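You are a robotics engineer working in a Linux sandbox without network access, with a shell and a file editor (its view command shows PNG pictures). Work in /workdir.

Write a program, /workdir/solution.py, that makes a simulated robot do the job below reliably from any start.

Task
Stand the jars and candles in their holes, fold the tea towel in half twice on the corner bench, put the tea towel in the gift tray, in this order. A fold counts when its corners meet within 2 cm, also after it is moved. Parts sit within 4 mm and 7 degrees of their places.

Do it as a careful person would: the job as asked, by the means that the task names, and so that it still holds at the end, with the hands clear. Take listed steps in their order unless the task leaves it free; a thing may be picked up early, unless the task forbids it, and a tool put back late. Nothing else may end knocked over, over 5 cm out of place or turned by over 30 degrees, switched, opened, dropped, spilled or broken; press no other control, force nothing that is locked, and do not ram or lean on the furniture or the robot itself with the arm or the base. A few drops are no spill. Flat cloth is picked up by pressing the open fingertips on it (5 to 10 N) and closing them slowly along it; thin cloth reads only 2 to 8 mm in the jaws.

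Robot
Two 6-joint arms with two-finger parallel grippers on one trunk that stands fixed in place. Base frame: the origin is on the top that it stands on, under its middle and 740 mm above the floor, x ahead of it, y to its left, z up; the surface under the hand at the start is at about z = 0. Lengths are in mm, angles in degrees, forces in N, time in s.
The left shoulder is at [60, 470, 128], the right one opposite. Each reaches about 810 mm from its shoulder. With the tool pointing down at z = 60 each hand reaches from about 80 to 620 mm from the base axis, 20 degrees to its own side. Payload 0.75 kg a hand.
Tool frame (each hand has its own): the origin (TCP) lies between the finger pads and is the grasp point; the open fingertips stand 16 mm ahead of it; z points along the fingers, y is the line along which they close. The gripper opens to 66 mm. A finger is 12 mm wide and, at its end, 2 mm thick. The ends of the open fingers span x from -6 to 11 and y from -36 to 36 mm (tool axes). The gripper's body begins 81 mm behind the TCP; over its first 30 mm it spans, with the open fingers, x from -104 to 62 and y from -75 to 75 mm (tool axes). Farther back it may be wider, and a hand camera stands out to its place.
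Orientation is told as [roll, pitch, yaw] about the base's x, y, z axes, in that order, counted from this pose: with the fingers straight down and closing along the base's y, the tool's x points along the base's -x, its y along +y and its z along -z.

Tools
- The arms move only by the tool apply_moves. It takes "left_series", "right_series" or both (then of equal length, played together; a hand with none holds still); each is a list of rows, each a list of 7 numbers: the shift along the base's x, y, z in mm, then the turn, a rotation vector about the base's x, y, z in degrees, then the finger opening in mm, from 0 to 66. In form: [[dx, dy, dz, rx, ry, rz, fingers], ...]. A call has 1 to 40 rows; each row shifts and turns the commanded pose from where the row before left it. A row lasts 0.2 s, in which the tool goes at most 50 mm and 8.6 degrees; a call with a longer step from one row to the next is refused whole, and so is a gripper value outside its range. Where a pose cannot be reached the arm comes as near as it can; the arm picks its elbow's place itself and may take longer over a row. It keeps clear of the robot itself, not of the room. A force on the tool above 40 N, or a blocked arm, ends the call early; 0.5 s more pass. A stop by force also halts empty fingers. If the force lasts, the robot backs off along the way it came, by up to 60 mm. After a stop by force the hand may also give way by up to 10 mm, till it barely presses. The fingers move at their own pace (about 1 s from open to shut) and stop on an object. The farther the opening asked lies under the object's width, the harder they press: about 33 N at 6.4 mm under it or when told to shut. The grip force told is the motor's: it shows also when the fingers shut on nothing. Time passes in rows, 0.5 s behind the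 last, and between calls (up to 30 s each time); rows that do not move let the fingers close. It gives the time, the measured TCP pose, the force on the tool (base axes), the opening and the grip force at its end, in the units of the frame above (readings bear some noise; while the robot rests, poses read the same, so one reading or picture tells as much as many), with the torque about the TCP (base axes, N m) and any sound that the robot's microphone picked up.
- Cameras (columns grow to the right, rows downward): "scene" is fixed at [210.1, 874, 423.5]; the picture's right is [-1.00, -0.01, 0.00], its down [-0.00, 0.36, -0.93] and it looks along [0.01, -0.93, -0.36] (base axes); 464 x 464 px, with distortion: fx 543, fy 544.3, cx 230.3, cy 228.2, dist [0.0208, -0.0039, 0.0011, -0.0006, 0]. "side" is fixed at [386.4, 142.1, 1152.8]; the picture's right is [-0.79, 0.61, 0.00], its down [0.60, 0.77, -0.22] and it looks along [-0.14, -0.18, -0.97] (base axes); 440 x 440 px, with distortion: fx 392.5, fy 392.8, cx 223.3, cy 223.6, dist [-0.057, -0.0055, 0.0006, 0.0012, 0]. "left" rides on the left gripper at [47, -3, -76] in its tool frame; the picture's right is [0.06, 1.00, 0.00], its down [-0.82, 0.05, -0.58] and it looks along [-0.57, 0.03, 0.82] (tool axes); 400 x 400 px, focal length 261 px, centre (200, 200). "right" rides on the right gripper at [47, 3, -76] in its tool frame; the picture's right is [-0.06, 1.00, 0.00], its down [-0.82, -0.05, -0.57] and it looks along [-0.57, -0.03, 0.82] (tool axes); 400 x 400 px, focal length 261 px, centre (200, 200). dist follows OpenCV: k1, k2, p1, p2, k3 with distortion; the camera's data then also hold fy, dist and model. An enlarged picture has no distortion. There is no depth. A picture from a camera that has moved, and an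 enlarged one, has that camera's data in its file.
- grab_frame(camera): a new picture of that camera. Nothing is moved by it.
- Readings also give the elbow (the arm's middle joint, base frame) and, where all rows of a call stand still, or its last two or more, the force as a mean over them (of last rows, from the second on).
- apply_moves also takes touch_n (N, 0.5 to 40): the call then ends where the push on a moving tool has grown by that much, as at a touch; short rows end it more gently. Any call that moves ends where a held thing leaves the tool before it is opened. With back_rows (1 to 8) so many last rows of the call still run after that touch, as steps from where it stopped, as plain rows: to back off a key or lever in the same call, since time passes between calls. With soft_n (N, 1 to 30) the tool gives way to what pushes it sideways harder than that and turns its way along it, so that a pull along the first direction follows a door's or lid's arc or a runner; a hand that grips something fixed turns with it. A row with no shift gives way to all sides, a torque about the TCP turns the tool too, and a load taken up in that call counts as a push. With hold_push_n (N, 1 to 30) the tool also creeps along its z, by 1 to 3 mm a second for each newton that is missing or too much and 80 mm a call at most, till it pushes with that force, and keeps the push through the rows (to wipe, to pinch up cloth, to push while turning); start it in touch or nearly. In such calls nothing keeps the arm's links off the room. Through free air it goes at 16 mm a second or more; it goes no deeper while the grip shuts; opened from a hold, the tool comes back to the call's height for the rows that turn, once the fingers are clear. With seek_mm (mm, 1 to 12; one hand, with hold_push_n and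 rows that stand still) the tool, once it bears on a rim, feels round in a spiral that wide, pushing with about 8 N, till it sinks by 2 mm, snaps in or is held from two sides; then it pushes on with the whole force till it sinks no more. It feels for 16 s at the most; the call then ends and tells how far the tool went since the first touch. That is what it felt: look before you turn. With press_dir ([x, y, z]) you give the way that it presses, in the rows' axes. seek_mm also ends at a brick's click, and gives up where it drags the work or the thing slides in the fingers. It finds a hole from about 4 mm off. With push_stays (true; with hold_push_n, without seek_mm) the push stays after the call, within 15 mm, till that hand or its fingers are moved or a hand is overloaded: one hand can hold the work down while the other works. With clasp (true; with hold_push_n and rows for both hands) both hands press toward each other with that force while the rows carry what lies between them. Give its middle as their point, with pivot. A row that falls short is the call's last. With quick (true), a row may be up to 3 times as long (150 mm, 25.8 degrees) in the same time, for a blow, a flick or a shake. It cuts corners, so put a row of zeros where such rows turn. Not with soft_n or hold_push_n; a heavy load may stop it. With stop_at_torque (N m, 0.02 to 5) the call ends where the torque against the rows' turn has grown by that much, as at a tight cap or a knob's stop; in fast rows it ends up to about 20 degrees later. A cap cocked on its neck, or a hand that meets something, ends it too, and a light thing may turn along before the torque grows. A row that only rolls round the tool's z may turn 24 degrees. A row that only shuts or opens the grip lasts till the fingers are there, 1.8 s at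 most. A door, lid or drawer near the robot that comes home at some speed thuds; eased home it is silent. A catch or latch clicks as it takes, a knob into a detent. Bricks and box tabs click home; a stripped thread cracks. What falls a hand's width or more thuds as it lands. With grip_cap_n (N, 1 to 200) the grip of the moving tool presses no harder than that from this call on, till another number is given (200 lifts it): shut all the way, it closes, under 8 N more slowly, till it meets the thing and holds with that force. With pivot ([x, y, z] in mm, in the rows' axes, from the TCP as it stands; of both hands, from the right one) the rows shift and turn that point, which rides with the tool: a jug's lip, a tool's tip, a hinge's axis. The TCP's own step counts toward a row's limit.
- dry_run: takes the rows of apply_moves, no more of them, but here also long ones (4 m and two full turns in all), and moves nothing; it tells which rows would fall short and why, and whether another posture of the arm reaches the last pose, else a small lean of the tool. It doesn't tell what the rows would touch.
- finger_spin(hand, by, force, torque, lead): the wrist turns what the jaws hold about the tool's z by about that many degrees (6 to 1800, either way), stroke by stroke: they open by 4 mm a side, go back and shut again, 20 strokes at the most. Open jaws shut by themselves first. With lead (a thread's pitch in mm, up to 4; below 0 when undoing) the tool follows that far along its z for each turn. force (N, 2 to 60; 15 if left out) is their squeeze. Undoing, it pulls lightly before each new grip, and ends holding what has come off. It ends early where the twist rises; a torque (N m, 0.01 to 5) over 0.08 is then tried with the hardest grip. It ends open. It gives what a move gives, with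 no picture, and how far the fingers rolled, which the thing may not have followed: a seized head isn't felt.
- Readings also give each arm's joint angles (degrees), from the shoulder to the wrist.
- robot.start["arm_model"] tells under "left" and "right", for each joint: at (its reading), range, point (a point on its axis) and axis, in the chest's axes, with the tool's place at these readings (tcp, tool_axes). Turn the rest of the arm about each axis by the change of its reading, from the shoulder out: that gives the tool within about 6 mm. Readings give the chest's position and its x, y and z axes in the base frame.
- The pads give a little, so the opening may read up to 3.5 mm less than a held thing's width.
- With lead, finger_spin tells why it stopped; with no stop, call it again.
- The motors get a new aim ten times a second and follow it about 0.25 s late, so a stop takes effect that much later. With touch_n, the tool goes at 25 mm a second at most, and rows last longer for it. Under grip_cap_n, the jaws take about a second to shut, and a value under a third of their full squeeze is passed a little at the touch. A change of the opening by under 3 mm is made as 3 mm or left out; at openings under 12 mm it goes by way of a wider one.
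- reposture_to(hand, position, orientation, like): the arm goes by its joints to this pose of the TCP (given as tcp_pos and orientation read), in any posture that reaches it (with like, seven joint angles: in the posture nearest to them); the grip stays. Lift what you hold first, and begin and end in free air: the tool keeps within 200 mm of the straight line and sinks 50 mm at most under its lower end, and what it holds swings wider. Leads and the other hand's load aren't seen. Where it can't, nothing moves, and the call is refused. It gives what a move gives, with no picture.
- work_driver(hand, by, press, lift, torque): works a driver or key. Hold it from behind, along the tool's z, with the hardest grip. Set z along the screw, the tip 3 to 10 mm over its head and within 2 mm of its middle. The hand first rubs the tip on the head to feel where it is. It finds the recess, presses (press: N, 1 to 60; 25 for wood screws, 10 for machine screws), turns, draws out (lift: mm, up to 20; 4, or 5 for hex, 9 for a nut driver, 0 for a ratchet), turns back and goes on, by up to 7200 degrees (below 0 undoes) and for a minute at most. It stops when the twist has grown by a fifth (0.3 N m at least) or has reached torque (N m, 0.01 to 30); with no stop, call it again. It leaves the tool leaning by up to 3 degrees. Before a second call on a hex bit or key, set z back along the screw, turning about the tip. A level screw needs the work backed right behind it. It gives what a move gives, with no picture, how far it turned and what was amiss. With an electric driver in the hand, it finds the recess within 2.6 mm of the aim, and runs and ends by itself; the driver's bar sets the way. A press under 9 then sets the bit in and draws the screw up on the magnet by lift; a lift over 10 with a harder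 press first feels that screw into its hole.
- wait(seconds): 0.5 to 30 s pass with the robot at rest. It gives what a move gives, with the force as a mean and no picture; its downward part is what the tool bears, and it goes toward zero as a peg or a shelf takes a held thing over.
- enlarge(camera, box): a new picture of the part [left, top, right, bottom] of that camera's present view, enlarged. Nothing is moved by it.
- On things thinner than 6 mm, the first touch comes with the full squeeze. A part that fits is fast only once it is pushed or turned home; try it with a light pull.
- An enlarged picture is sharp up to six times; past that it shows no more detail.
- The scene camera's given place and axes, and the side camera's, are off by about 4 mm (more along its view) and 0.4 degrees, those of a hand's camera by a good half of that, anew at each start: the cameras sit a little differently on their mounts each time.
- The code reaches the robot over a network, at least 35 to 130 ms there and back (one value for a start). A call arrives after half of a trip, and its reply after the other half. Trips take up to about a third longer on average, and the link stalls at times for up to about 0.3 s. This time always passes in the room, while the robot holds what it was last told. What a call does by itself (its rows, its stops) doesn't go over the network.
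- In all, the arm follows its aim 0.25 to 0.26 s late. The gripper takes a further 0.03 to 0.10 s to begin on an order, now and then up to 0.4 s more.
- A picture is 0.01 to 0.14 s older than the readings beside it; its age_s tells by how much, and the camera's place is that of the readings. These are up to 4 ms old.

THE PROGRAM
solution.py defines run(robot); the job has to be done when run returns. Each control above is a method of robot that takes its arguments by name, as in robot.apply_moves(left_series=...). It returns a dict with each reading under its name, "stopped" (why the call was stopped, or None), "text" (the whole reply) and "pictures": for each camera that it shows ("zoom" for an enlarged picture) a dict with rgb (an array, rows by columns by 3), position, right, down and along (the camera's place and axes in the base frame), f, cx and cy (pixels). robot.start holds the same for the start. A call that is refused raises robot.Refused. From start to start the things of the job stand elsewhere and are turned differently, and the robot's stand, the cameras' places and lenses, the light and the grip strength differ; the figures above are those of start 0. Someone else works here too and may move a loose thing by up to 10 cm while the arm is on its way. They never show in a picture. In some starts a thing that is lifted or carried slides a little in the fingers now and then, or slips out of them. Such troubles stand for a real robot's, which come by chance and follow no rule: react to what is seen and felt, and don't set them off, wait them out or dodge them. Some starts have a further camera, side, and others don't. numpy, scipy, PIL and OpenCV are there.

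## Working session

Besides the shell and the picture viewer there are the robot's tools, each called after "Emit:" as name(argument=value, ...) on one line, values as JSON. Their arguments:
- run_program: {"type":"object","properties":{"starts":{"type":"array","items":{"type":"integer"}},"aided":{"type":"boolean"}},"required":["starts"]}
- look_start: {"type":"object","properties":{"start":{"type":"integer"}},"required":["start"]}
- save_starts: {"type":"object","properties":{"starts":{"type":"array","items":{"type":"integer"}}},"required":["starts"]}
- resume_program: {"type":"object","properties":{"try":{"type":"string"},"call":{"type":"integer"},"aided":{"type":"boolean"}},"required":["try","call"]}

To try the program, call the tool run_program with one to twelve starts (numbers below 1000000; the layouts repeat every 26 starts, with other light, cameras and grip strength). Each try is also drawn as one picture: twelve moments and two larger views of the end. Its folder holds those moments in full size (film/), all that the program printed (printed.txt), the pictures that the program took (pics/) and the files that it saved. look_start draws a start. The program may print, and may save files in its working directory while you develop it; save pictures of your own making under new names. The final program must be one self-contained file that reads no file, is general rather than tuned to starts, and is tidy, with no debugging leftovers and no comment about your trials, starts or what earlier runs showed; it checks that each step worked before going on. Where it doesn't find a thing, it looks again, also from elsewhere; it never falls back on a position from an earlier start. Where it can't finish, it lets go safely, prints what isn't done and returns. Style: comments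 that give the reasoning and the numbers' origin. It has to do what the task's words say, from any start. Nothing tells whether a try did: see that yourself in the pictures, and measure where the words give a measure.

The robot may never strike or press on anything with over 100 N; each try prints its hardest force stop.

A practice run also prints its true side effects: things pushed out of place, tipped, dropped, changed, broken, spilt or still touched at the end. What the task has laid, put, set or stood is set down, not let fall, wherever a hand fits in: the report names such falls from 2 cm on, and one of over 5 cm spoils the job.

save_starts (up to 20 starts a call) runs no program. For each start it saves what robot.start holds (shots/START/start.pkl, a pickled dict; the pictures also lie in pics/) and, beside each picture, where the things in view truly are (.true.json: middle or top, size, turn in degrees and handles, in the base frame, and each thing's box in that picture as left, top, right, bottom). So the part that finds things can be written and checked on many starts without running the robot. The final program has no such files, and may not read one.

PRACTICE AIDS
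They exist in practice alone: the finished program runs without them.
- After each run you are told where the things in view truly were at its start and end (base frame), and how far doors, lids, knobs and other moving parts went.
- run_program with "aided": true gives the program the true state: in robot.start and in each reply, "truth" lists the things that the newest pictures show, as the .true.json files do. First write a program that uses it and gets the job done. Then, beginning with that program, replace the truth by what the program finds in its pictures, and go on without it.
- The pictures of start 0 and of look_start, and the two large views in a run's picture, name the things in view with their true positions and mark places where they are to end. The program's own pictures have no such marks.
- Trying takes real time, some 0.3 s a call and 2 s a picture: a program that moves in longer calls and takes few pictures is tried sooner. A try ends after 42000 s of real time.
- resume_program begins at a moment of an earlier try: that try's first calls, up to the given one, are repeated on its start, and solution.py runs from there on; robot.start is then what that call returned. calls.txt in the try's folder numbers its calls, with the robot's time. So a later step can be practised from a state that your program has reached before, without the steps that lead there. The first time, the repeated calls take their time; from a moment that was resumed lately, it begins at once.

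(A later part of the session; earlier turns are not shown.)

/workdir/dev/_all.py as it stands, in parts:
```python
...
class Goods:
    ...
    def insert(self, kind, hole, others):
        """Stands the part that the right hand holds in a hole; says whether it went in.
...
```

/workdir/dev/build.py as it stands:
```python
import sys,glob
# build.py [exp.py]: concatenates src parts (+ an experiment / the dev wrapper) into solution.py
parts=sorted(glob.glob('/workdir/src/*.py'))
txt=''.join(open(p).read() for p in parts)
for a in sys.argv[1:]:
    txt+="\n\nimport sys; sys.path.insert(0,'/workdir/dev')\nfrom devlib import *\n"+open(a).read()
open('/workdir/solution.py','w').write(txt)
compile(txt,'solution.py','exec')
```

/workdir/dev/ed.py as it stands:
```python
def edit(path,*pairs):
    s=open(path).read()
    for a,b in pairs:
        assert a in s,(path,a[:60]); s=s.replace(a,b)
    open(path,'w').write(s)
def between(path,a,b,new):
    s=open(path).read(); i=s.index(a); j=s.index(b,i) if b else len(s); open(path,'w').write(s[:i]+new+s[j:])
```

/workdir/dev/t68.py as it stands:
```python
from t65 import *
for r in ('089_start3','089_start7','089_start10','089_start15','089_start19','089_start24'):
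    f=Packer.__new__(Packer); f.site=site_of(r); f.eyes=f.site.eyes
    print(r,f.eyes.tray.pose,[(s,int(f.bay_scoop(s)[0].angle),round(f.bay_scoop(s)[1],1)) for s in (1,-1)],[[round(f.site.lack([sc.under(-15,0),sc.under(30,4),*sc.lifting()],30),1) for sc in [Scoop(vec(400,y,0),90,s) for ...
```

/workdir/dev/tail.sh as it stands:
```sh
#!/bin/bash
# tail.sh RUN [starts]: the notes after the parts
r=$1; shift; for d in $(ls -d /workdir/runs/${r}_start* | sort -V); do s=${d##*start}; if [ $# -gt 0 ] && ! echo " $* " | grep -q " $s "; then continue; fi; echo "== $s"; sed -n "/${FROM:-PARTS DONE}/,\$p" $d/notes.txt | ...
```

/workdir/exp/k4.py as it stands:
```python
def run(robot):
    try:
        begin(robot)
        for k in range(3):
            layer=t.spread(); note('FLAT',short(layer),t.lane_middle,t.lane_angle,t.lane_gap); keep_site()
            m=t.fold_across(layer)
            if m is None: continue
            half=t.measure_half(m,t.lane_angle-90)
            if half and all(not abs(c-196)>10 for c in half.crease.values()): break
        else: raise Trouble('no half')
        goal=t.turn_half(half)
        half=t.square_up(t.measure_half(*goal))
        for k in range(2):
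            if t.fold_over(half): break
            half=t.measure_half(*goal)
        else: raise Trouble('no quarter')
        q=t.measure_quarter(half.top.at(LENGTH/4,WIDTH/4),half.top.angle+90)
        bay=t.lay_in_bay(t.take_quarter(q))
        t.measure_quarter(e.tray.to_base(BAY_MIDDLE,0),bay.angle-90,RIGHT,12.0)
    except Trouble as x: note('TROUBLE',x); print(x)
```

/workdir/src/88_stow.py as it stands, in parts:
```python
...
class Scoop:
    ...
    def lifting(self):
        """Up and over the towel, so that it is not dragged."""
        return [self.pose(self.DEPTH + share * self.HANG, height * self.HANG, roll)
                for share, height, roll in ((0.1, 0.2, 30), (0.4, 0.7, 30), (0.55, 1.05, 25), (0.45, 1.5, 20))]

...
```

```bash
cd /workdir && python3 - <<'EOF'
import sys; sys.path.insert(0,'dev')
from ed import *
edit('src/88_stow.py',("((0.1, 0.2, 30), (0.4, 0.7, 30), (0.55, 1.05, 25), (0.45, 1.5, 20))","((0.1, 0.2, 30), (0.3, 0.6, 30), (0.3, 0.95, 30), (0.1, 1.5, 25))"),("so that it is not dragged.","so that it is hardly dragged."))
EOF
cd dev && python3 t68.py; cd .. && python3 dev/build.py exp/base.py exp/k4.py
```

```text
089_start3 [ 382.28 -252.7   182.88] [(1, 182, 0), (-1, 182, 0)] [[np.float64(15.6), np.float64(17.9)], [0, 0]]
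089_start7 [ 409.73 -372.68  275.11] [(1, 455, 0), (-1, 275, 0)] [[0, 0], [0, 0]]
089_start10 [ 360.87 -174.62  144.48] [(1, 144, 0), (-1, 324, 0)] [[np.float64(11.7), np.float64(12.0)], [np.float64(15.7), np.float64(15.4)]]
089_start15 [ 373.37 -459.96  246.92] [(1, 426, 0), (-1, 246, 0)] [[0, 0], [0, 0]]
089_start19 [ 346.88 -228.33  179.67] [(1, 179, 0), (-1, 179, 0)] [[np.float64(13.5), np.float64(14.3)], [np.float64(11.3), np.float64(11.4)]]
089_start24 [ 324.37 -204.78  238.26] [(1, 238, 0), (-1, 238, 0)] [[np.float64(29.4), np.float64(17.1)], [0, np.float64(3.0)]]
```

Emit:
run_program(starts=[3,7,10,15,16,19,24], aided=true)

```text
start 3: the program ran to its end; ended at 767 s after 465 calls; force stops 0; side effects: none; picture: runs/093_start3/film.png
truly, at the start (base frame, mm): gift tray middle [389.0, -252.0, 12.0], turned -177.0 degrees; jam jar middle [246.0, 367.0, 33.0], turned -112.0 degrees; jam jar middle [315.0, 356.0, 33.0], turned -85.0 degrees; jam jar middle [380.0, 349.0, 33.0], turned 136.0 degrees; beeswax candle middle [409.0, 283.0, 41.0], turned -6.0 degrees; beeswax candle middle [296.0, 307.0, 41.0], turned 82.0 degrees; beeswax candle middle [365.0, 292.0, 41.0], turned 23.0 degrees; tea towel middle [388.0, -16.0, 22.0], its own corners [[412.0, 101.0, 2.0], [337.0, -28.0, 1.0], [403.0, -121.0, 7.0], [478.0, 27.0, 1.0]], 24% lying open; corner bench top [300.0, -22.0, 0.0], turned -90.0 degrees; gift tray top [386.0, -195.0, 6.0], turned -177.0 degrees; plywood goods board middle [318.0, 325.0, 5.0], turned -85.0 degrees; green t-shirt middle [378.0, 510.0, 35.0], its own corners (two of the hem, then the upper outer ends) [[281.0, 489.0, 2.0], [371.0, 475.0, 1.0], [450.0, 439.0, 1.0], [344.0, 608.0, 1.0]], the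 middle of its top edge [476.0, 549.0, 8.0], 22% lying open
truly, at the end (base frame, mm): gift tray middle [389.0, -251.0, 12.0], turned -177.0 degrees; jam jar middle [234.0, -25.0, 18.0], turned -70.0 degrees; jam jar middle [471.0, -369.0, 33.0], turned -160.0 degrees; jam jar middle [395.0, -373.0, 33.0], turned -5.0 degrees; beeswax candle middle [467.0, -309.0, 41.0], turned -119.0 degrees; beeswax candle middle [392.0, -313.0, 41.0], turned 64.0 degrees; beeswax candle middle [318.0, -317.0, 41.0], turned -74.0 degrees; tea towel middle [399.0, -197.0, 11.0], its own corners [[300.0, -136.0, 7.0], [302.0, -142.0, 10.0], [309.0, -142.0, 7.0], [315.0, -136.0, 7.0]], 26% lying open; corner bench top [300.0, -22.0, 0.0], turned -90.0 degrees; gift tray top [385.0, -194.0, 6.0], turned -177.0 degrees; plywood goods board middle [318.0, 355.0, 5.0], turned -86.0 degrees; green t-shirt middle [378.0, 511.0, 35.0], its own corners (two of the hem, then the upper outer ends) [[281.0, 489.0, 2.0], [371.0, 475.0, 1.0], [452.0, 443.0, 1.0], [344.0, 608.0, 1.0]], the middle of its top edge [476.0, 550.0, 9.0], 22% lying open

start 7: the program ran to its end; ended at 741 s after 444 calls; force stops 0; side effects: none; picture: runs/093_start7/film.png
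truly, at the start (base frame, mm): gift tray middle [410.0, -368.0, 12.0], turned -85.0 degrees; jam jar middle [321.0, 388.0, 33.0], turned -86.0 degrees; jam jar middle [395.0, 393.0, 33.0], turned -86.0 degrees; jam jar middle [456.0, 390.0, 33.0], turned 130.0 degrees; beeswax candle middle [326.0, 320.0, 41.0], turned -86.0 degrees; beeswax candle middle [392.0, 311.0, 41.0], turned -76.0 degrees; beeswax candle middle [473.0, 330.0, 41.0], turned -86.0 degrees; tea towel middle [447.0, 113.0, 21.0], its own corners [[483.0, 220.0, 1.0], [398.0, 104.0, 1.0], [431.0, -8.0, 1.0], [537.0, 188.0, 2.0]], 19% lying open; corner bench top [350.0, 28.0, 0.0], turned -90.0 degrees; gift tray top [353.0, -373.0, 6.0], turned -85.0 degrees; plywood goods board middle [397.0, 361.0, 5.0], turned -86.0 degrees; green t-shirt middle [428.0, 560.0, 35.0], its own corners (two of the hem, then the upper outer ends) [[331.0, 539.0, 2.0], [421.0, 525.0, 1.0], [500.0, 489.0, 1.0], [394.0, 658.0, 1.0]], the middle of its top edge [526.0, 599.0, 8.0], 22% lying open
truly, at the end (base frame, mm): gift tray middle [410.0, -368.0, 12.0], turned -85.0 degrees; jam jar middle [532.0, -356.0, 33.0], turned 147.0 degrees; jam jar middle [525.0, -282.0, 33.0], turned 148.0 degrees; jam jar middle [539.0, -432.0, 33.0], turned -16.0 degrees; beeswax candle middle [479.0, -437.0, 41.0], turned 168.0 degrees; beeswax candle middle [472.0, -362.0, 41.0], turned 169.0 degrees; beeswax candle middle [465.0, -288.0, 41.0], turned 157.0 degrees; tea towel middle [309.0, 47.0, 3.0], its own corners [[295.0, 87.0, 3.0], [187.0, 160.0, 1.0], [457.0, 122.0, 3.0], [448.0, 125.0, 3.0]], 51% lying open; corner bench top [350.0, 28.0, 0.0], turned -90.0 degrees; gift tray top [353.0, -373.0, 6.0], turned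 -85.0 degrees; plywood goods board middle [397.0, 361.0, 5.0], turned -86.0 degrees
no quarter

start 10: the program ran to its end; ended at 1056 s after 562 calls; force stops 0; side effects: none; picture: runs/093_start10/film.png
truly, at the start (base frame, mm): gift tray middle [358.0, -174.0, 12.0], turned 144.0 degrees; jam jar middle [310.0, 367.0, 33.0], turned -83.0 degrees; jam jar middle [384.0, 376.0, 33.0], turned -83.0 degrees; jam jar middle [458.0, 396.0, 33.0], turned 84.0 degrees; beeswax candle middle [355.0, 316.0, 41.0], turned -87.0 degrees; beeswax candle middle [416.0, 328.0, 41.0], turned 104.0 degrees; beeswax candle middle [496.0, 300.0, 41.0], turned 111.0 degrees; tea towel middle [421.0, 91.0, 24.0], its own corners [[440.0, 201.0, 1.0], [372.0, 74.0, 3.0], [413.0, -22.0, 1.0], [511.0, 130.0, 22.0]], 18% lying open; corner bench top [350.0, 28.0, 0.0], turned -90.0 degrees; gift tray top [391.0, -128.0, 6.0], turned 144.0 degrees; plywood goods board middle [388.0, 344.0, 5.0], turned -83.0 degrees
truly, at the end (base frame, mm): gift tray middle [356.0, -180.0, 12.0], turned 144.0 degrees; jam jar middle [346.0, -322.0, 33.0], turned 170.0 degrees; jam jar middle [285.0, -278.0, 33.0], turned -169.0 degrees; jam jar middle [224.0, -234.0, 33.0], turned -11.0 degrees; beeswax candle middle [321.0, -230.0, 41.0], turned 140.0 degrees; beeswax candle middle [259.0, -186.0, 41.0], turned 28.0 degrees; beeswax candle middle [381.0, -274.0, 41.0], turned 8.0 degrees; tea towel middle [315.0, 188.0, 9.0], its own corners [[273.0, 294.0, 1.0], [134.0, 138.0, 1.0], [354.0, 207.0, 12.0], [483.0, 284.0, 11.0]], 48% lying open; corner bench top [350.0, 28.0, 0.0], turned -90.0 degrees; gift tray top [390.0, -134.0, 6.0], turned 144.0 degrees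; plywood goods board middle [378.0, 351.0, 5.0], turned -101.0 degrees; green t-shirt middle [428.0, 560.0, 35.0], its own corners (two of the hem, then the upper outer ends) [[331.0, 539.0, 2.0], [421.0, 525.0, 1.0], [500.0, 489.0, 1.0], [394.0, 658.0, 1.0]], the middle of its top edge [526.0, 599.0, 8.0], 22% lying open
the tea towel cannot be spread out

start 15: the program ran to its end; ended at 709 s after 424 calls; force stops 0; side effects: none; picture: runs/093_start15/film.png
truly, at the start (base frame, mm): gift tray middle [385.0, -463.0, 12.0], turned -112.0 degrees; jam jar middle [306.0, 294.0, 33.0], turned -90.0 degrees; jam jar middle [388.0, 305.0, 33.0], turned 83.0 degrees; jam jar middle [420.0, 224.0, 33.0], turned 87.0 degrees; beeswax candle middle [482.0, 265.0, 41.0], turned -106.0 degrees; beeswax candle middle [368.0, 247.0, 41.0], turned 40.0 degrees; beeswax candle middle [466.0, 350.0, 35.0], turned -143.0 degrees; tea towel middle [417.0, -98.0, 22.0], its own corners [[440.0, 14.0, 2.0], [373.0, -111.0, 1.0], [432.0, -214.0, 1.0], [514.0, -32.0, 1.0]], 22% lying open; corner bench top [350.0, -72.0, 0.0], turned -90.0 degrees; gift tray top [332.0, -441.0, 6.0], turned -112.0 degrees; plywood goods board middle [380.0, 262.0, 5.0], turned -90.0 degrees; green t-shirt middle [429.0, 460.0, 35.0], its own corners (two of the hem, then the upper outer ends) [[331.0, 438.0, 2.0], [421.0, 425.0, 1.0], [500.0, 389.0, 1.0], [394.0, 558.0, 1.0]], the middle of its top edge [526.0, 499.0, 8.0], 22% lying open
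truly, at the end (base frame, mm): gift tray middle [385.0, -462.0, 12.0], turned -112.0 degrees; jam jar middle [526.0, -440.0, 33.0], turned 158.0 degrees; jam jar middle [469.0, -579.0, 33.0], turned -106.0 degrees; jam jar middle [498.0, -509.0, 33.0], turned 1.0 degrees; beeswax candle middle [443.0, -486.0, 41.0], turned 130.0 degrees; beeswax candle middle [414.0, -556.0, 41.0], turned -88.0 degrees; beeswax candle middle [471.0, -417.0, 41.0], turned 73.0 degrees; tea towel middle [310.0, -428.0, 24.0], its own corners [[312.0, -346.0, 7.0], [325.0, -335.0, 7.0], [410.0, -439.0, 9.0], [398.0, -416.0, 7.0]], 26% lying open; corner bench top [350.0, -72.0, 0.0], turned -90.0 degrees; gift tray top [332.0, -441.0, 6.0], turned -112.0 degrees; plywood goods board middle [380.0, 262.0, 5.0], turned -90.0 degrees; green t-shirt middle [429.0, 460.0, 35.0], its own corners (two of the hem, then the upper outer ends) [[331.0, 438.0, 2.0], [421.0, 425.0, 1.0], [500.0, 389.0, 1.0], [394.0, 558.0, 1.0]], the middle of its top edge [526.0, 499.0, 8.0], 22% lying open

start 16: the program ran to its end; ended at 935 s after 532 calls; force stops 0; side effects: none; picture: runs/093_start16/film.png
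truly, at the start (base frame, mm): gift tray middle [321.0, -162.0, 12.0], turned -94.0 degrees; jam jar middle [277.0, 342.0, 33.0], turned 0.0 degrees; jam jar middle [330.0, 344.0, 33.0], turned -90.0 degrees; jam jar middle [419.0, 352.0, 33.0], turned 56.0 degrees; beeswax candle middle [288.0, 282.0, 41.0], turned -113.0 degrees; beeswax candle middle [347.0, 260.0, 41.0], turned 5.0 degrees; beeswax candle middle [461.0, 228.0, 35.0], turned 69.0 degrees; tea towel middle [380.0, -6.0, 30.0], its own corners [[411.0, 95.0, 2.0], [327.0, -15.0, 1.0], [387.0, -140.0, 25.0], [457.0, 54.0, 1.0]], 22% lying open; corner bench top [300.0, -22.0, 0.0], turned -90.0 degrees; gift tray top [264.0, -158.0, 6.0], turned -94.0 degrees; plywood goods board middle [330.0, 312.0, 5.0], turned -90.0 degrees; green t-shirt middle [379.0, 510.0, 35.0], its own corners (two of the hem, then the upper outer ends) [[281.0, 488.0, 2.0], [371.0, 475.0, 1.0], [450.0, 439.0, 1.0], [344.0, 608.0, 1.0]], the middle of its top edge [476.0, 549.0, 8.0], 22% lying open
truly, at the end (base frame, mm): gift tray middle [323.0, -173.0, 12.0], turned -91.0 degrees; jam jar middle [445.0, -176.0, 33.0], turned -167.0 degrees; jam jar middle [140.0, -29.0, 19.0], turned -27.0 degrees; jam jar middle [447.0, -101.0, 33.0], turned -37.0 degrees; beeswax candle middle [383.0, -249.0, 41.0], turned 172.0 degrees; beeswax candle middle [385.0, -174.0, 41.0], turned -66.0 degrees; beeswax candle middle [387.0, -100.0, 41.0], turned -32.0 degrees; tea towel middle [420.0, 111.0, 4.0], its own corners [[255.0, 255.0, 1.0], [479.0, 234.0, 8.0], [496.0, -27.0, 3.0], [242.0, -15.0, 11.0]], 74% lying open; corner bench top [300.0, -22.0, 0.0], turned -90.0 degrees; gift tray top [266.0, -172.0, 6.0], turned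 -91.0 degrees; plywood goods board middle [329.0, 341.0, 5.0], turned -89.0 degrees; green t-shirt middle [378.0, 510.0, 35.0], its own corners (two of the hem, then the upper outer ends) [[281.0, 488.0, 2.0], [371.0, 475.0, 1.0], [450.0, 439.0, 1.0], [344.0, 608.0, 1.0]], the middle of its top edge [476.0, 549.0, 8.0], 22% lying open
the tea towel cannot be spread out

start 19: the program ran to its end; ended at 768 s after 436 calls; force stops 0; side effects: none; picture: runs/093_start19/film.png
truly, at the start (base frame, mm): gift tray middle [347.0, -229.0, 12.0], turned 180.0 degrees; jam jar middle [306.0, 294.0, 33.0], turned -90.0 degrees; jam jar middle [380.0, 294.0, 33.0], turned -90.0 degrees; jam jar middle [464.0, 311.0, 33.0], turned 8.0 degrees; beeswax candle middle [442.0, 234.0, 41.0], turned -165.0 degrees; beeswax candle middle [380.0, 226.0, 41.0], turned -90.0 degrees; beeswax candle middle [362.0, 172.0, 35.0], turned -15.0 degrees; tea towel middle [430.0, 12.0, 24.0], its own corners [[448.0, 119.0, 1.0], [377.0, -6.0, 1.0], [421.0, -116.0, 7.0], [485.0, 68.0, 2.0]], 21% lying open; corner bench top [350.0, -72.0, 0.0], turned -90.0 degrees; gift tray top [347.0, -172.0, 6.0], turned 180.0 degrees; plywood goods board middle [380.0, 262.0, 5.0], turned -90.0 degrees; green t-shirt middle [428.0, 460.0, 35.0], its own corners (two of the hem, then the upper outer ends) [[331.0, 439.0, 2.0], [421.0, 425.0, 1.0], [500.0, 389.0, 1.0], [394.0, 558.0, 1.0]], the middle of its top edge [526.0, 499.0, 8.0], 22% lying open
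truly, at the end (base frame, mm): gift tray middle [286.0, -222.0, 12.0], turned 176.0 degrees; jam jar middle [277.0, -343.0, 33.0], turned 175.0 degrees; jam jar middle [202.0, -338.0, 33.0], turned -175.0 degrees; jam jar middle [352.0, -349.0, 33.0], turned -116.0 degrees; beeswax candle middle [356.0, -289.0, 41.0], turned 127.0 degrees; beeswax candle middle [282.0, -284.0, 41.0], turned -113.0 degrees; beeswax candle middle [207.0, -278.0, 41.0], turned -75.0 degrees; tea towel middle [420.0, 48.0, 7.0], its own corners [[234.0, 112.0, 1.0], [440.0, 191.0, 4.0], [371.0, -27.0, 4.0], [311.0, -76.0, 34.0]], 57% lying open; corner bench top [350.0, -72.0, 0.0], turned -90.0 degrees; gift tray top [291.0, -165.0, 6.0], turned 176.0 degrees; plywood goods board middle [380.0, 288.0, 5.0], turned -88.0 degrees; green t-shirt middle [428.0, 460.0, 35.0], its own corners (two of the hem, then the upper outer ends) [[331.0, 439.0, 2.0], [421.0, 425.0, 1.0], [500.0, 389.0, 1.0], [394.0, 558.0, 1.0]], the middle of its top edge [526.0, 499.0, 8.0], 22% lying open
the tea towel cannot be spread out

start 24: the program ran to its end; ended at 835 s after 425 calls; force stops 0; side effects: none; picture: runs/093_start24/film.png
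truly, at the start (base frame, mm): gift tray middle [325.0, -204.0, 12.0], turned -122.0 degrees; jam jar middle [256.0, 344.0, 33.0], turned -90.0 degrees; jam jar middle [366.0, 283.0, 33.0], turned 83.0 degrees; jam jar middle [318.0, 339.0, 33.0], turned 87.0 degrees; beeswax candle middle [253.0, 258.0, 41.0], turned -178.0 degrees; beeswax candle middle [465.0, 238.0, 35.0], turned -145.0 degrees; beeswax candle middle [296.0, 281.0, 41.0], turned -100.0 degrees; tea towel middle [357.0, 26.0, 22.0], its own corners [[370.0, 144.0, 2.0], [300.0, 11.0, 1.0], [355.0, -52.0, 1.0], [417.0, 96.0, 1.0]], 22% lying open; corner bench top [300.0, -22.0, 0.0], turned -90.0 degrees; gift tray top [277.0, -174.0, 6.0], turned -122.0 degrees; plywood goods board middle [330.0, 312.0, 5.0], turned -90.0 degrees; green t-shirt middle [379.0, 510.0, 35.0], its own corners (two of the hem, then the upper outer ends) [[281.0, 488.0, 2.0], [371.0, 475.0, 1.0], [450.0, 439.0, 1.0], [344.0, 608.0, 1.0]], the middle of its top edge [476.0, 549.0, 8.0], 22% lying open
truly, at the end (base frame, mm): gift tray middle [325.0, -211.0, 12.0], turned -121.0 degrees; jam jar middle [253.0, 361.0, 33.0], turned -84.0 degrees; jam jar middle [329.0, 221.0, 19.0], turned 136.0 degrees; jam jar middle [303.0, 373.0, 33.0], turned 95.0 degrees; beeswax candle middle [259.0, 276.0, 41.0], turned -172.0 degrees; beeswax candle middle [417.0, -179.0, 41.0], turned 130.0 degrees; beeswax candle middle [299.0, 303.0, 41.0], turned -94.0 degrees; tea towel middle [401.0, 131.0, 9.0], its own corners [[296.0, 199.0, 31.0], [485.0, 222.0, 1.0], [524.0, -40.0, 19.0], [201.0, 138.0, 10.0]], 56% lying open; corner bench top [300.0, -22.0, 0.0], turned -90.0 degrees; gift tray top [276.0, -182.0, 6.0],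 turned -121.0 degrees; plywood goods board middle [330.0, 338.0, 5.0], turned -84.0 degrees; green t-shirt middle [379.0, 510.0, 35.0], its own corners (two of the hem, then the upper outer ends) [[281.0, 488.0, 2.0], [371.0, 475.0, 1.0], [450.0, 439.0, 1.0], [344.0, 608.0, 1.0]], the middle of its top edge [476.0, 549.0, 8.0], 22% lying open
the tea towel cannot be spread out
```

```bash
cd /workdir && FROM=GAP W=200 dev/tail.sh 093 3 7 15
```

```text
== 3
#34 t65 GAP 31.72070566694333
#42 t70 LOOK [19, 20, 21, 22, 23, 24] (412,101,2) (337,-28,1) (403,-121,7) (478,27,1) gaps [149, 166, 99, 114, 222, 151]
#42 t70 HANDOVER [170.  40.   0.]
#78 t129 STOP row 5 (right hand): the force on the tool changed by as much as was asked; the 
#120 t183 STOP row 5 (left hand): the held thing left the tool; the commanded pose is now the 
#162 t245 STOP row 5 (right hand): the force on the tool changed by as much as was asked; the 
#202 t298 STOP row 4 (right hand): the force on the tool changed by as much as was asked; the 
#242 t353 STOP row 4 (right hand): the force on the tool changed by as much as was asked; the 
#282 t407 STOP row 5 (right hand): the force on the tool changed by as much as was asked; the 
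#334 t475 TROUBLE no further jar or candle is to be seen
#342 t483 LOOK [107, 108, 109, 110, 111, 112] (412,101,2) (337,-28,1) (402,-121,7) (478,27,1) gaps [149, 166, 99, 113, 222, 151]
#342 t483 PARTS DONE; GAP 28.884611355147058
#349 t504 push_aside left (314,325,6) 4 -> None  open 0.0 66.0
#357 t512 LOOK [113, 114, 115, 116, 117, 118] (412,101,2) (337,-28,1) (402,-121,7) (478,27,1) gaps [149, 166, 99, 113, 222, 151]
#369 t539 LOOK [119, 120, 121, 122] (491,218,2) (340,18,1) (370,-102,38) (515,35,14) gaps [250, 200, 184, 129, 344, 176]
#384 t581 LOOK [123, 124, 125, 126] (454,244,1) (215,174,1) (257,-97,1) (419,-26,1) gaps [249, 176, 272, 274, 393, 285]
#384 t581 FLAT Layer(228,39,0)a11.0n13 [320.  92.   0.] 0.0 43.53846153846155
#396 t618 HALF [127] Half(301,87,0)a180 e-0/0 s5/2 c196/196 (402,227,5) (394,223,2) (401,-52,1) (402,-47,2) gaps [9, 5, 274, 275, 279, 270]
#404 t639 HALF [128] Half(341,76,0)a-97 e2/1 s7/3 c196/194 (224,191,2) (230,193,2) (495,153,1) (489,155,2) gaps [6, 6, 267, 268, 273, 261]
#412 t652 HALF [129] Half(341,77,0)a-97 e2/1 s7/3 c196/194 (224,191,2) (230,193,2) (495,154,1) (488,155,2) gaps [6, 7, 266, 267, 273, 260]
#437 t696 QUARTER [130] ('(408,69,0)', -10, 139, 199, np.float64(0.95)) (481,155,5) (480,150,17) (500,151,1) (494,154,2) gaps [13, 6, 13, 25, 19, 20]
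#445 t714 QUARTER [131] ('(403,124,0)', -10, 139, 200, np.float64(0.96)) (493,206,3) (478,209,6) (496,206,1) (490,209,2) gaps [15, 6, 4, 18, 3, 12]
#458 t744 take_quarter Quarter -> Scoop  open 0.0 10.4
#463 t763 lay_in_bay Scoop -> Scoop  open 0.0 24.2
#465 t767 QUARTER [132] ('(399,-201,0)', 94, 145, 202, np.float64(0.92)) (300,-136,7) (302,-142,10) (309,-142,7) (315,-136,7) gaps [7, 8, 15, 7, 10, 14]
== 7
#31 t57 GAP 65.03366846465688
#36 t60 LOOK [17, 18, 19, 20] (483,220,1) (398,104,1) (431,-8,1) (537,188,2) gaps [143, 222, 62, 116, 233, 162]
#36 t60 HANDOVER [170.  40.   0.]
#72 t118 STOP row 5 (right hand): the force on the tool changed by as much as was asked; the 
#112 t174 STOP row 5 (right hand): the force on the tool changed by as much as was asked; the 
#152 t230 STOP row 5 (right hand): the force on the tool changed by as much as was asked; the 
#192 t285 STOP row 5 (right hand): the force on the tool changed by as much as was asked; the 
#274 t398 STOP row 4 (right hand): the force on the tool changed by as much as was asked; the 
#285 t411 LOOK [83, 84, 85, 86] (483,220,1) (398,104,1) (431,-8,1) (537,188,2) gaps [143, 222, 62, 116, 233, 162]
#285 t411 PARTS DONE; GAP 65.03366846465688
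#290 t414 LOOK [87, 88, 89, 90] (483,220,1) (398,104,1) (431,-8,1) (537,188,2) gaps [143, 222, 62, 116, 233, 162]
#301 t439 LOOK [91, 92, 93, 94] (500,156,1) (325,114,1) (133,-67,1) (517,7,1) gaps [179, 391, 149, 263, 429, 219]
#301 t439 SHORT ['right'] 1 [(1, 16)]
#313 t467 LOOK [95, 96, 97, 98] (487,195,3) (326,114,1) (162,-88,1) (556,-65,1) gaps [180, 394, 269, 260, 430, 291]
#335 t523 LOOK [99, 100, 101, 102] (468,171,1) (200,154,3) (193,-115,1) (430,-101,1) gaps [268, 237, 274, 269, 396, 343]
#335 t523 FLAT Layer(194,20,0)a0.5n15 [320.  20.   0.] 0.0 65.03366846465688
#347 t562 HALF [103] Half(297,21,0)a179 e0/0 s8/1 c197/197 (395,161,3) (385,150,1) (389,-120,3) (389,-113,4) gaps [15, 7, 274, 270, 281, 263]
#355 t585 HALF [104] Half(325,51,0)a-92 e2/3 s10/-0 c196/196 (195,163,1) (209,165,1) (472,144,4) (462,146,4) gaps [14, 10, 267, 263, 277, 253]
#363 t600 HALF [105] Half(325,51,0)a-92 e2/3 s10/-0 c196/196 (195,163,1) (209,165,1) (472,143,3) (462,145,3) gaps [14, 10, 267, 263, 277, 253]
#371 t614 HALF [106] Half(325,51,0)a-92 e2/3 s10/-0 c196/196 (195,163,1) (209,165,1) (472,143,3) (462,145,3) gaps [14, 10, 267, 263, 277, 253]
#379 t628 HALF [107] Half(325,50,0)a-92 e2/3 s10/0 c196/196 (195,163,1) (209,165,1) (472,142,3) (462,144,3) gaps [14, 10, 267, 264, 277, 253]
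#387 t642 HALF [108] Half(325,50,0)a-92 e1/3 s10/-0 c196/196 (195,163,1) (209,165,1) (472,141,3) (463,143,4) gaps [14, 9, 268, 264, 277, 254]
#395 t656 HALF [109] Half(325,50,0)a-92 e1/3 s10/0 c196/196 (195,163,1) (209,165,1) (472,142,3) (463,143,3) gaps [14, 9, 268, 264, 277, 254]
#403 t670 HALF [110] Half(325,50,0)a-92 e2/3 s10/0 c196/196 (195,163,1) (209,165,1) (472,142,3) (462,144,3) gaps [14, 10, 267, 264, 277, 253]
#411 t684 HALF [111] Half(324,50,0)a-92 e2/3 s10/-0 c196/196 (195,163,1) (209,165,1) (472,142,3) (462,144,3) gaps [14, 10, 267, 264, 277, 253]
#434 t722 HALF [112] Half(314,46,0)a-94 e0/nan s11/41 c196/192 (328,83,3) (302,101,9) (465,133,3) (456,135,3) gaps [32, 9, 138, 166, 145, 157]
#444 t740 HALF [113] Half(303,42,0)a-96 e0/2 s10/-6 c196/194 (295,87,3) (187,160,1) (457,122,3) (448,125,3) gaps [130, 9, 157, 272, 165, 263]
#444 t740 TROUBLE no quarter
== 15
#31 t58 GAP 43.53846153846155
#36 t61 LOOK [17, 18, 19, 20] (440,14,2) (373,-111,1) (432,-214,1) (514,-32,1) gaps [141, 199, 87, 118, 228, 161]
#36 t61 HANDOVER [170.  40.   0.]
#113 t180 STOP row 5 (right hand): the force on the tool changed by as much as was asked; the 
#153 t237 STOP row 4 (right hand): the force on the tool changed by as much as was asked; the 
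#193 t295 STOP row 5 (right hand): the force on the tool changed by as much as was asked; the 
#210 t316 STOP row 5 (left hand): the held thing left the tool; the commanded pose is now the 
#249 t376 STOP row 6 (right hand): the force on the tool changed by as much as was asked; the 
#289 t434 STOP row 4 (right hand): the force on the tool changed by as much as was asked; the 
#303 t450 LOOK [87, 88, 89, 90, 91, 92] (440,14,2) (373,-111,1) (432,-214,1) (514,-32,1) gaps [141, 199, 87, 118, 228, 161]
#303 t450 PARTS DONE; GAP 45.53846153846155
#308 t454 LOOK [93, 94, 95, 96] (440,14,2) (373,-111,1) (432,-214,1) (514,-32,1) gaps [141, 199, 87, 118, 228, 161]
#319 t478 LOOK [97, 98, 99, 100] (501,129,2) (318,1,1) (151,-87,2) (454,-123,1) gaps [223, 305, 256, 188, 411, 184]
#334 t517 LOOK [101, 102, 103, 104] (527,146,1) (209,128,4) (201,-143,1) (458,-104,3) gaps [318, 259, 259, 271, 435, 340]
#334 t517 FLAT Layer(190,-4,0)a-0.1n15 [320.   0.   0.] 0.0 45.53846153846155
#346 t557 HALF [105] Half(297,-0,0)a-179 e1/0 s12/1 c196/197 (401,139,4) (397,127,1) (404,-145,2) (403,-124,3) gaps [13, 21, 263, 272, 284, 251]
#354 t579 HALF [106] Half(344,32,0)a-98 e0/1 s14/1 c198/197 (233,148,6) (247,149,1) (512,96,2) (492,99,3) gaps [14, 20, 263, 270, 283, 250]
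#362 t593 HALF [107] Half(345,32,0)a-99 e0/0 s11/2 c198/196 (236,149,6) (250,149,1) (513,96,5) (499,102,2) gaps [14, 15, 267, 268, 282, 253]
#370 t606 HALF [108] Half(345,32,0)a-99 e-0/0 s12/2 c198/196 (236,149,6) (250,150,1) (516,93,4) (504,100,2) gaps [14, 14, 272, 272, 285, 258]
#378 t620 HALF [109] Half(351,32,0)a-102 e0/0 s6/2 c197/196 (248,154,7) (256,152,1) (519,91,1) (510,98,1) gaps [10, 11, 267, 269, 278, 259]
#403 t666 QUARTER [110] ('(412,5,0)', -16, 118, 149, np.float64(0.73)) (245,153,7) (250,156,1) (517,90,1) (508,97,1) gaps [8, 11, 268, 275, 279, 264]
#417 t692 take_quarter Quarter -> Scoop  open 0.0 4.8
#422 t708 lay_in_bay Scoop -> Scoop  open 0.0 24.4
#424 t709 QUARTER [111] ('(330,-428,0)', 340, 132, 237, np.float64(0.68)) (312,-346,7) (325,-335,7) (410,-439,9) (398,-416,7) gaps [17, 26, 110, 134, 135, 109]
```

```bash
cd /workdir && cat dev/pics.py | head -30; sed -n 400,445p runs/093_start7/calls.txt | cut -c1-150; sed -n 376,404p runs/093_start15/calls.txt | cut -c1-150; cat dev/devlib.py
```

```text
# pics.py RUN cols size n n n...: raw pictures of a run
import sys,cv2,numpy as np,glob,os
run,cols,size=sys.argv[1],int(sys.argv[2]),int(sys.argv[3]); ims=[]
for a in sys.argv[4:]:
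    r=run
    if ':' in a: s,a=a.split(':'); r=f'{run}_start{s}'
    r=glob.glob(f'/workdir/runs/{r}' if ':' in a or 'start' in r else f'/workdir/runs/{r}_*')[0]; lo,hi=(a.split('-')+[a])[:2]
    for n in range(int(lo),int(hi)+1):
        if not os.path.exists(f'{r}/p{n:03d}.png'): continue
        im=cv2.resize(cv2.imread(f'{r}/p{n:03d}.png'),(size,size),interpolation=cv2.INTER_AREA); cv2.putText(im,f"{r.split('start')[-1]}:{n}",(4,14),0,.5,(0,255,255),2); ims.append(im)
ims+=[ims[0]*0]*(-len(ims)%cols); cv2.imwrite('/workdir/viz/a.png',np.vstack([np.hstack(ims[i:i+cols]) for i in range(0,len(ims),cols)]))
400 664.6 s apply_moves
401 666.0 s apply_moves
402 669.8 s apply_moves
403 669.8 s enlarge
404 673.8 s apply_moves
405 674.9 s apply_moves
406 676.3 s apply_moves
407 677.5 s apply_moves
408 678.7 s apply_moves
409 680.0 s apply_moves
410 683.9 s apply_moves
411 684.0 s enlarge
412 686.0 s apply_moves
413 689.5 s apply_moves
414 690.6 s apply_moves
415 691.8 s apply_moves
416 693.0 s apply_moves
417 695.2 s apply_moves
418 696.7 s apply_moves
419 700.9 s apply_moves
420 702.1 s apply_moves
421 703.1 s apply_moves
422 704.7 s apply_moves
423 706.2 s apply_moves
424 708.1 s apply_moves
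425 709.4 s apply_moves
426 710.7 s apply_moves
427 712.0 s apply_moves
428 712.8 s apply_moves
429 714.1 s apply_moves
430 715.0 s apply_moves
431 716.4 s apply_moves
432 717.9 s apply_moves
433 722.5 s apply_moves
434 722.6 s enlarge
435 724.9 s apply_moves
436 728.2 s apply_moves
437 729.4 s apply_moves
438 730.8 s apply_moves
439 732.0 s apply_moves
440 734.4 s apply_moves
441 735.7 s apply_moves
442 737.1 s apply_moves
443 740.5 s apply_moves
444 740.6 s enlarge
376 616.4 s apply_moves
377 620.2 s apply_moves
378 620.3 s enlarge
379 622.6 s apply_moves
380 625.9 s apply_moves
381 627.1 s apply_moves
382 628.5 s apply_moves
383 629.7 s apply_moves
384 631.9 s apply_moves
385 633.3 s apply_moves
386 637.7 s apply_moves
387 638.9 s apply_moves
388 639.9 s apply_moves
389 641.5 s apply_moves
390 643.4 s apply_moves
391 645.2 s apply_moves
392 646.5 s apply_moves
393 647.9 s apply_moves
394 649.2 s apply_moves
395 650.5 s apply_moves
396 651.8 s apply_moves
397 652.8 s apply_moves
398 654.1 s apply_moves
399 655.1 s apply_moves
400 656.5 s apply_moves
401 663.6 s apply_moves
402 665.8 s apply_moves
403 665.9 s enlarge
404 669.1 s apply_moves
# development wrapper: logs calls, truth and pictures
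import pickle, json, cv2, numpy as np, time, os
np.set_printoptions(precision=1,suppress=True,linewidth=200)
class Spy:
    def __init__(s,robot,savepics=False):
        s._r=robot; s.start=robot.start; s.Refused=robot.Refused; s.truth=robot.start.get('truth'); s.n=0; s.np=0
        s.f=open('log.txt','w',buffering=1); s.clock=robot.start.get('clock',0); s.last=robot.start; s.savepics=savepics; s.tag=''
    def log(s,*a): print(*a,file=s.f)
    def __getattr__(s,name):
        fn=getattr(s._r,name)
        def call(**kw):
            s.n+=1
            try: r=fn(**kw)
            except s.Refused as e:
                s.log(f'#{s.n} {name} REFUSED {e}'); raise
            s.truth=r.get('truth',s.truth)
            if 'clock' in r:
                s.clock=r['clock']; s.last=r
                with open('moves.pkl','ab') as f: pickle.dump((name,kw,{k:v for k,v in r.items() if k not in('pictures','text','truth')}),f)
                o={k:(len(v) if k.endswith('series') else v) for k,v in kw.items()}
                hs=[h for h in('left','right') if h+'_series' in kw] or ['left','right']
                s.log(f'#{s.n} t={s.clock} {name[:5]}',' '.join(f'{k[:6]}={v}' for k,v in o.items()),' | '.join(f"{h[0]} {r[h+'_tcp_pos']} {r[h+'_orientation']} F{r[h+'_wrist_force']} o{r[h+'_opening']} g{r[h+'_grasp_force']}" for h in hs))
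                extra=[l for l in r['text'].split('\n') if not l.startswith(('clock','left_','right_','chest','left joints','right joints'))]
                if extra: s.log('   TEXT',extra)
            if r.get('pictures'):
                s.np+=1; p=list(r['pictures'].values())[0]
                s.log(f'#{s.n} pic {s.np} {kw} {s.tag}')
                pickle.dump(dict(pic={k:v for k,v in p.items() if k!='rgb'},kw=kw,tag=s.tag,call=s.n,last={k:v for k,v in s.last.items() if k not in('pictures','text','truth','arm_model')},truth=s.truth),open(f'p{s.np:03d}.pkl','wb'))
                cv2.imwrite(f'p{s.np:03d}.png',p['rgb'][:,:,::-1])
            return r
        return call
    def thing(s,name): return [t for t in s.truth if t['name']==name]
    def corners(s): return np.array(s.thing('tea towel')[0]['own_corners'])
    def towel(s,msg=''):
        t=s.thing('tea towel')[0]; m=f"   towel {msg} {[[int(v) for v in c] for c in t['own_corners']]} open {t['lies_open']} top {t['top_z']} "+str({k:v for k,v in t.items() if k not in('name','own_corners','lies_open','top_z','corners','box','centre')} or '')
        s.log(m); print(m); return t
    def zoomat(s,cam,p,half):
        c=s.start['pictures'].get(cam) if cam in('scene','side') else None
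        if c is None:
            c=s.grab_frame(camera=cam)['pictures'][cam]
            if cam in ('scene','side'): s.start['pictures'][cam]=c
        q=np.array([c['right'],c['down'],c['along']])@(np.array(p)-c['position']); u=c['f']*q[:2]/q[2]+[c['cx'],c['cy']]; r=c['f']*half/q[2]
        W=c['rgb'].shape[0]; r=min(r,W/2-1); u=np.clip(u,r,W-r)
        return s.enlarge(camera=cam,box=[int(v) for v in(u[0]-r,u[1]-r,u[0]+r,u[1]+r)])
```

```bash
cd /workdir && python3 dev/pics.py 093 3 460 7:104 7:112 7:113 15:109 15:110 3:130
```

```text
(no output)
```

View /workdir/viz/a.png

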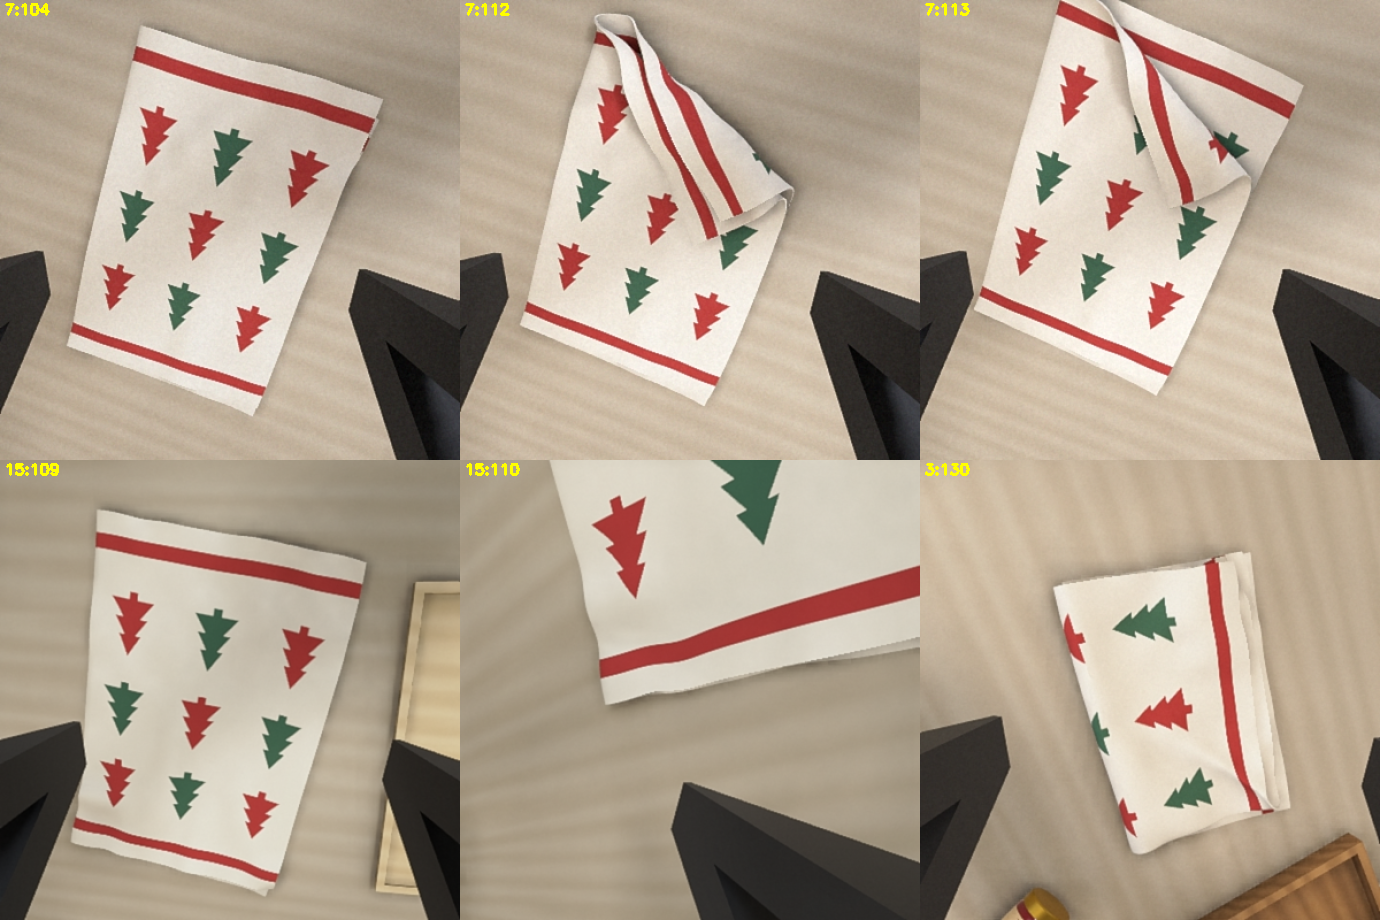

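```bash
cd /workdir && awk '/^#412 /,/^#434 /' runs/093_start7/log.txt | cut -c1-260 | sed 's/apply //; s/_s=/=/' ; echo; awk '/^#383 /,/^#404 /' runs/093_start15/log.txt | cut -c1-260 | sed 's/apply //; s/_s=/=/'
```

```text
#412 t=686.0 left=6 l [300.2, 330.5, 280.2] [1.7, -1.3, -2.1] F[4.0, -3.0, 2.8] o65.9 g0.2
#413 t=689.5 right_=14 r [188.9, -24.1, 72.3] [1.5, -15.7, 83.0] F[1.1, 1.4, 3.4] o40.0 g0.0
#414 t=690.6 right_=3 r [186.7, -24.9, 35.8] [1.4, -15.4, 82.6] F[0.5, 0.9, 3.1] o40.0 g0.1
#415 t=691.8 right_=3 r [186.8, -24.5, 21.5] [1.3, -15.8, 82.5] F[0.5, 2.5, 6.6] o40.0 g0.0
#416 t=693.0 right_=3 hold_p=6 r [186.8, -24.5, 21.4] [1.3, -15.8, 82.5] F[-0.2, -1.0, 9.4] o40.0 g0.0
#417 t=695.2 right_=8 hold_p=6 r [200.9, -25.9, 22.4] [1.1, -16.1, 82.9] F[-4.0, -5.0, 6.2] o2.7 g14.0
#418 t=696.7 right_=5 r [220.4, -20.7, 59.3] [21.6, -29.1, 72.9] F[3.0, 5.6, -2.3] o2.7 g14.0
#419 t=700.9 left=18 l [164.3, 66.8, 80.0] [58.4, -11.9, -115.8] F[-0.9, -0.4, 1.9] o49.8 g0.0
#420 t=702.1 left=3 l [173.0, 20.3, 43.7] [58.7, -11.6, -116.3] F[-0.8, 3.9, 2.8] o49.8 g0.1
#421 t=703.1 left=2 l [172.7, 19.1, 34.4] [58.6, -11.9, -116.1] F[-0.4, 1.8, 1.5] o49.8 g0.0
#422 t=704.7 left=5 l [216.9, 16.7, 33.7] [58.3, -11.6, -116.1] F[-0.1, 4.2, 1.0] o49.8 g0.0
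#423 t=706.2 left=5 right_=5 l [218.1, 71.5, 33.8] [58.6, -12.1, -116.1] F[0.1, -4.1, -3.4] o49.8 g0.1 | r [202.2, -29.3, 36.2] [-6.6, -25.9, 85.2] F[2.0, 6.3, -1.8] o2.7 g14.0
#424 t=708.1 left=6 l [217.7, 125.2, 33.3] [58.3, -12.1, -116.1] F[0.3, -3.5, -3.1] o49.8 g0.0
#425 t=709.4 left=1 l [214.9, 128.1, 30.4] [56.3, -12.0, -115.3] F[0.3, -2.9, -4.3] o39.9 g0.1
#426 t=710.7 left=1 l [212.7, 125.4, 27.5] [53.3, -13.8, -115.2] F[-0.3, 0.6, -3.8] o30.0 g0.1
#427 t=712.0 left=1 l [211.4, 126.4, 25.3] [50.8, -14.7, -114.3] F[-1.3, -0.2, -4.1] o19.9 g0.1
#428 t=712.8 left=1 l [209.7, 127.2, 22.0] [48.9, -15.2, -113.7] F[0.8, 0.3, -4.3] o11.9 g0.0
#429 t=714.1 left=1 l [204.1, 125.8, 17.6] [48.6, -15.7, -113.6] F[1.0, -0.9, 2.6] o0.0 g25.9
#430 t=715.0 left=2 l [204.0, 126.0, 17.4] [48.6, -15.7, -113.6] F[0.9, -0.7, 1.9] o0.0 g26.0
#431 t=716.4 left=1 right_=1 l [215.1, 125.7, 29.2] [51.1, -16.0, -113.3] F[8.2, 7.1, 21.7] o40.5 g0.0 | r [202.4, -30.0, 37.4] [-7.2, -25.9, 85.5] F[1.6, 4.0, -1.6] o44.0 g0.1
#432 t=717.9 left=4 right_=4 l [202.8, 130.9, 74.5] [47.7, -14.1, -113.2] F[0.3, -0.5, -3.5] o43.8 g0.0 | r [201.8, -31.4, 100.4] [-7.0, -25.1, 85.3] F[0.5, -0.5, -3.8] o44.0 g0.0
#433 t=722.5 left=20 right_=20 l [306.0, 130.0, 315.0] [-13.7, 13.6, 6.0] F[-4.9, 3.2, -5.0] o65.8 g0.0 | r [296.9, -323.4, 280.4] [2.9, 2.1, -2.6] F[-0.3, 0.5, -3.9] o65.9 g0.0
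#434 pic 112 {'camera': 'left', 'box': [81, 0, 338, 257]} 

#383 t=629.7 right_=3 hold_p=6 r [206.8, -16.9, 21.6] [-2.8, -18.0, 76.2] F[1.2, 5.2, 7.9] o39.9 g0.0
#384 t=631.9 right_=8 hold_p=6 r [221.5, -19.3, 24.3] [-2.6, -18.4, 76.4] F[-4.0, -2.2, 11.1] o6.3 g23.0
#385 t=633.3 right_=4 r [237.5, -24.5, 53.8] [15.8, -28.9, 67.0] F[1.7, 5.2, -1.7] o2.1 g9.5
#386 t=637.7 left=19 l [198.8, 69.7, 77.0] [56.0, -13.1, -123.2] F[-0.2, -1.3, 1.1] o50.0 g0.1
#387 t=638.9 left=3 l [199.0, 20.0, 42.6] [56.5, -12.8, -123.4] F[0.1, 6.2, 2.5] o50.0 g0.1
#388 t=639.9 left=2 l [198.8, 19.2, 32.3] [56.3, -13.3, -123.1] F[-0.3, 1.5, 0.8] o50.0 g0.1
#389 t=641.5 left=5 l [242.3, 10.3, 28.4] [56.5, -12.9, -123.2] F[-1.9, 4.9, 2.1] o50.0 g0.1
#390 t=643.4 left=5 right_=5 l [255.8, 69.2, 29.0] [56.2, -12.9, -122.8] F[0.6, -2.9, -4.8] o50.0 g0.0 | r [220.5, -22.7, 39.8] [-10.3, -28.0, 80.5] F[1.4, 0.6, 2.6] o2.1 g9.6
#391 t=645.2 left=6 l [264.2, 122.1, 31.2] [56.0, -12.6, -122.9] F[0.5, -4.5, -2.6] o50.0 g0.0
#392 t=646.5 left=1 l [263.3, 123.7, 30.3] [54.5, -13.8, -122.2] F[1.4, -3.7, -4.2] o39.9 g0.1
#393 t=647.9 left=1 l [259.4, 126.0, 26.3] [51.4, -14.5, -121.5] F[-0.5, 1.3, -4.4] o30.0 g0.0
#394 t=649.2 left=1 l [256.8, 124.5, 21.2] [48.5, -15.6, -120.9] F[-2.2, 2.5, -2.2] o19.9 g0.1
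#395 t=650.5 left=1 l [255.2, 124.5, 19.0] [46.9, -16.3, -120.7] F[-0.4, -0.5, -4.2] o12.0 g0.2
#396 t=651.8 left=1 l [250.6, 123.4, 16.8] [46.9, -16.9, -120.0] F[1.3, -0.8, 2.8] o2.3 g30.6
#397 t=652.8 left=2 l [250.5, 123.7, 16.5] [46.8, -16.8, -120.0] F[0.9, -1.5, 2.4] o2.3 g30.5
#398 t=654.1 left=15 right_=15 l [263.3, 125.6, 50.1] [37.5, -24.3, -119.7] F[-2.3, -1.4, -2.8] o2.3 g30.9 | r [234.9, -26.8, 76.3] [-7.5, -29.9, 79.2] F[-0.1, 0.2, -3.8] o2.1 g9.7
   TEXT ["left hand out of reach, approached as far as the arm can: row 3 (row 3: the arm can't take that pose from this posture; short by 19.0 mm and 7.0 degrees)"]
#399 t=655.1 left=21 right_=21 l [269.2, 123.3, 53.8] [36.6, -24.3, -119.6] F[-2.1, 2.1, -1.9] o2.3 g30.4 | r [246.2, -27.1, 81.3] [-5.6, -30.9, 77.9] F[-1.9, -2.2, -2.7] o2.1 g10.1
   TEXT ['left hand out of reach, approached as far as the arm can: row 1 (row 1: joint 4 at its end (1 is at the shoulder); short by 5.0 mm and 2.0 degrees)']
#400 t=656.5 left=10 right_=10 l [270.4, 122.1, 55.5] [35.7, -24.4, -119.0] F[-1.8, 2.2, -1.9] o20.4 g0.0 | r [269.0, -32.3, 84.2] [-1.2, -32.5, 75.3] F[-2.4, -4.1, -0.4] o20.2 g0.1
   TEXT ['left hand out of reach, approached as far as the arm can: row 1 (row 1: joint 4 at its end (1 is at the shoulder); short by 19.0 mm and 7.0 degrees)']
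#401 t=663.6 left=30 right_=30 l [495.8, 77.4, 94.7] [-39.5, -40.5, -73.8] F[-3.7, 1.7, -3.1] o20.4 g0.0 | r [470.5, -86.9, 85.0] [36.1, -27.3, 54.8] F[0.6, 0.8, -2.5] o20.2 g0.0
#402 t=665.8 left=22 right_=22 l [471.4, 60.4, 209.5] [-46.0, -11.3, -37.6] F[12.2, -6.7, 2.3] o65.7 g0.2 | r [424.8, -149.8, 204.0] [28.3, -10.8, 42.4] F[6.0, 3.5, 0.9] o65.9 g0.1
   TEXT ['left hand out of reach, approached as far as the arm can: row 8 (row 8: joint 6 at its end (1 is at the shoulder); short by 8.0 mm and 5.0 degrees)']
#403 pic 110 {'camera': 'left', 'box': [178, 0, 399, 221]} 
#404 t=669.1 right_=9 r [307.1, -327.6, 283.1] [0.5, -2.8, -4.2] F[4.2, 2.4, 1.9] o65.9 g0.0
```

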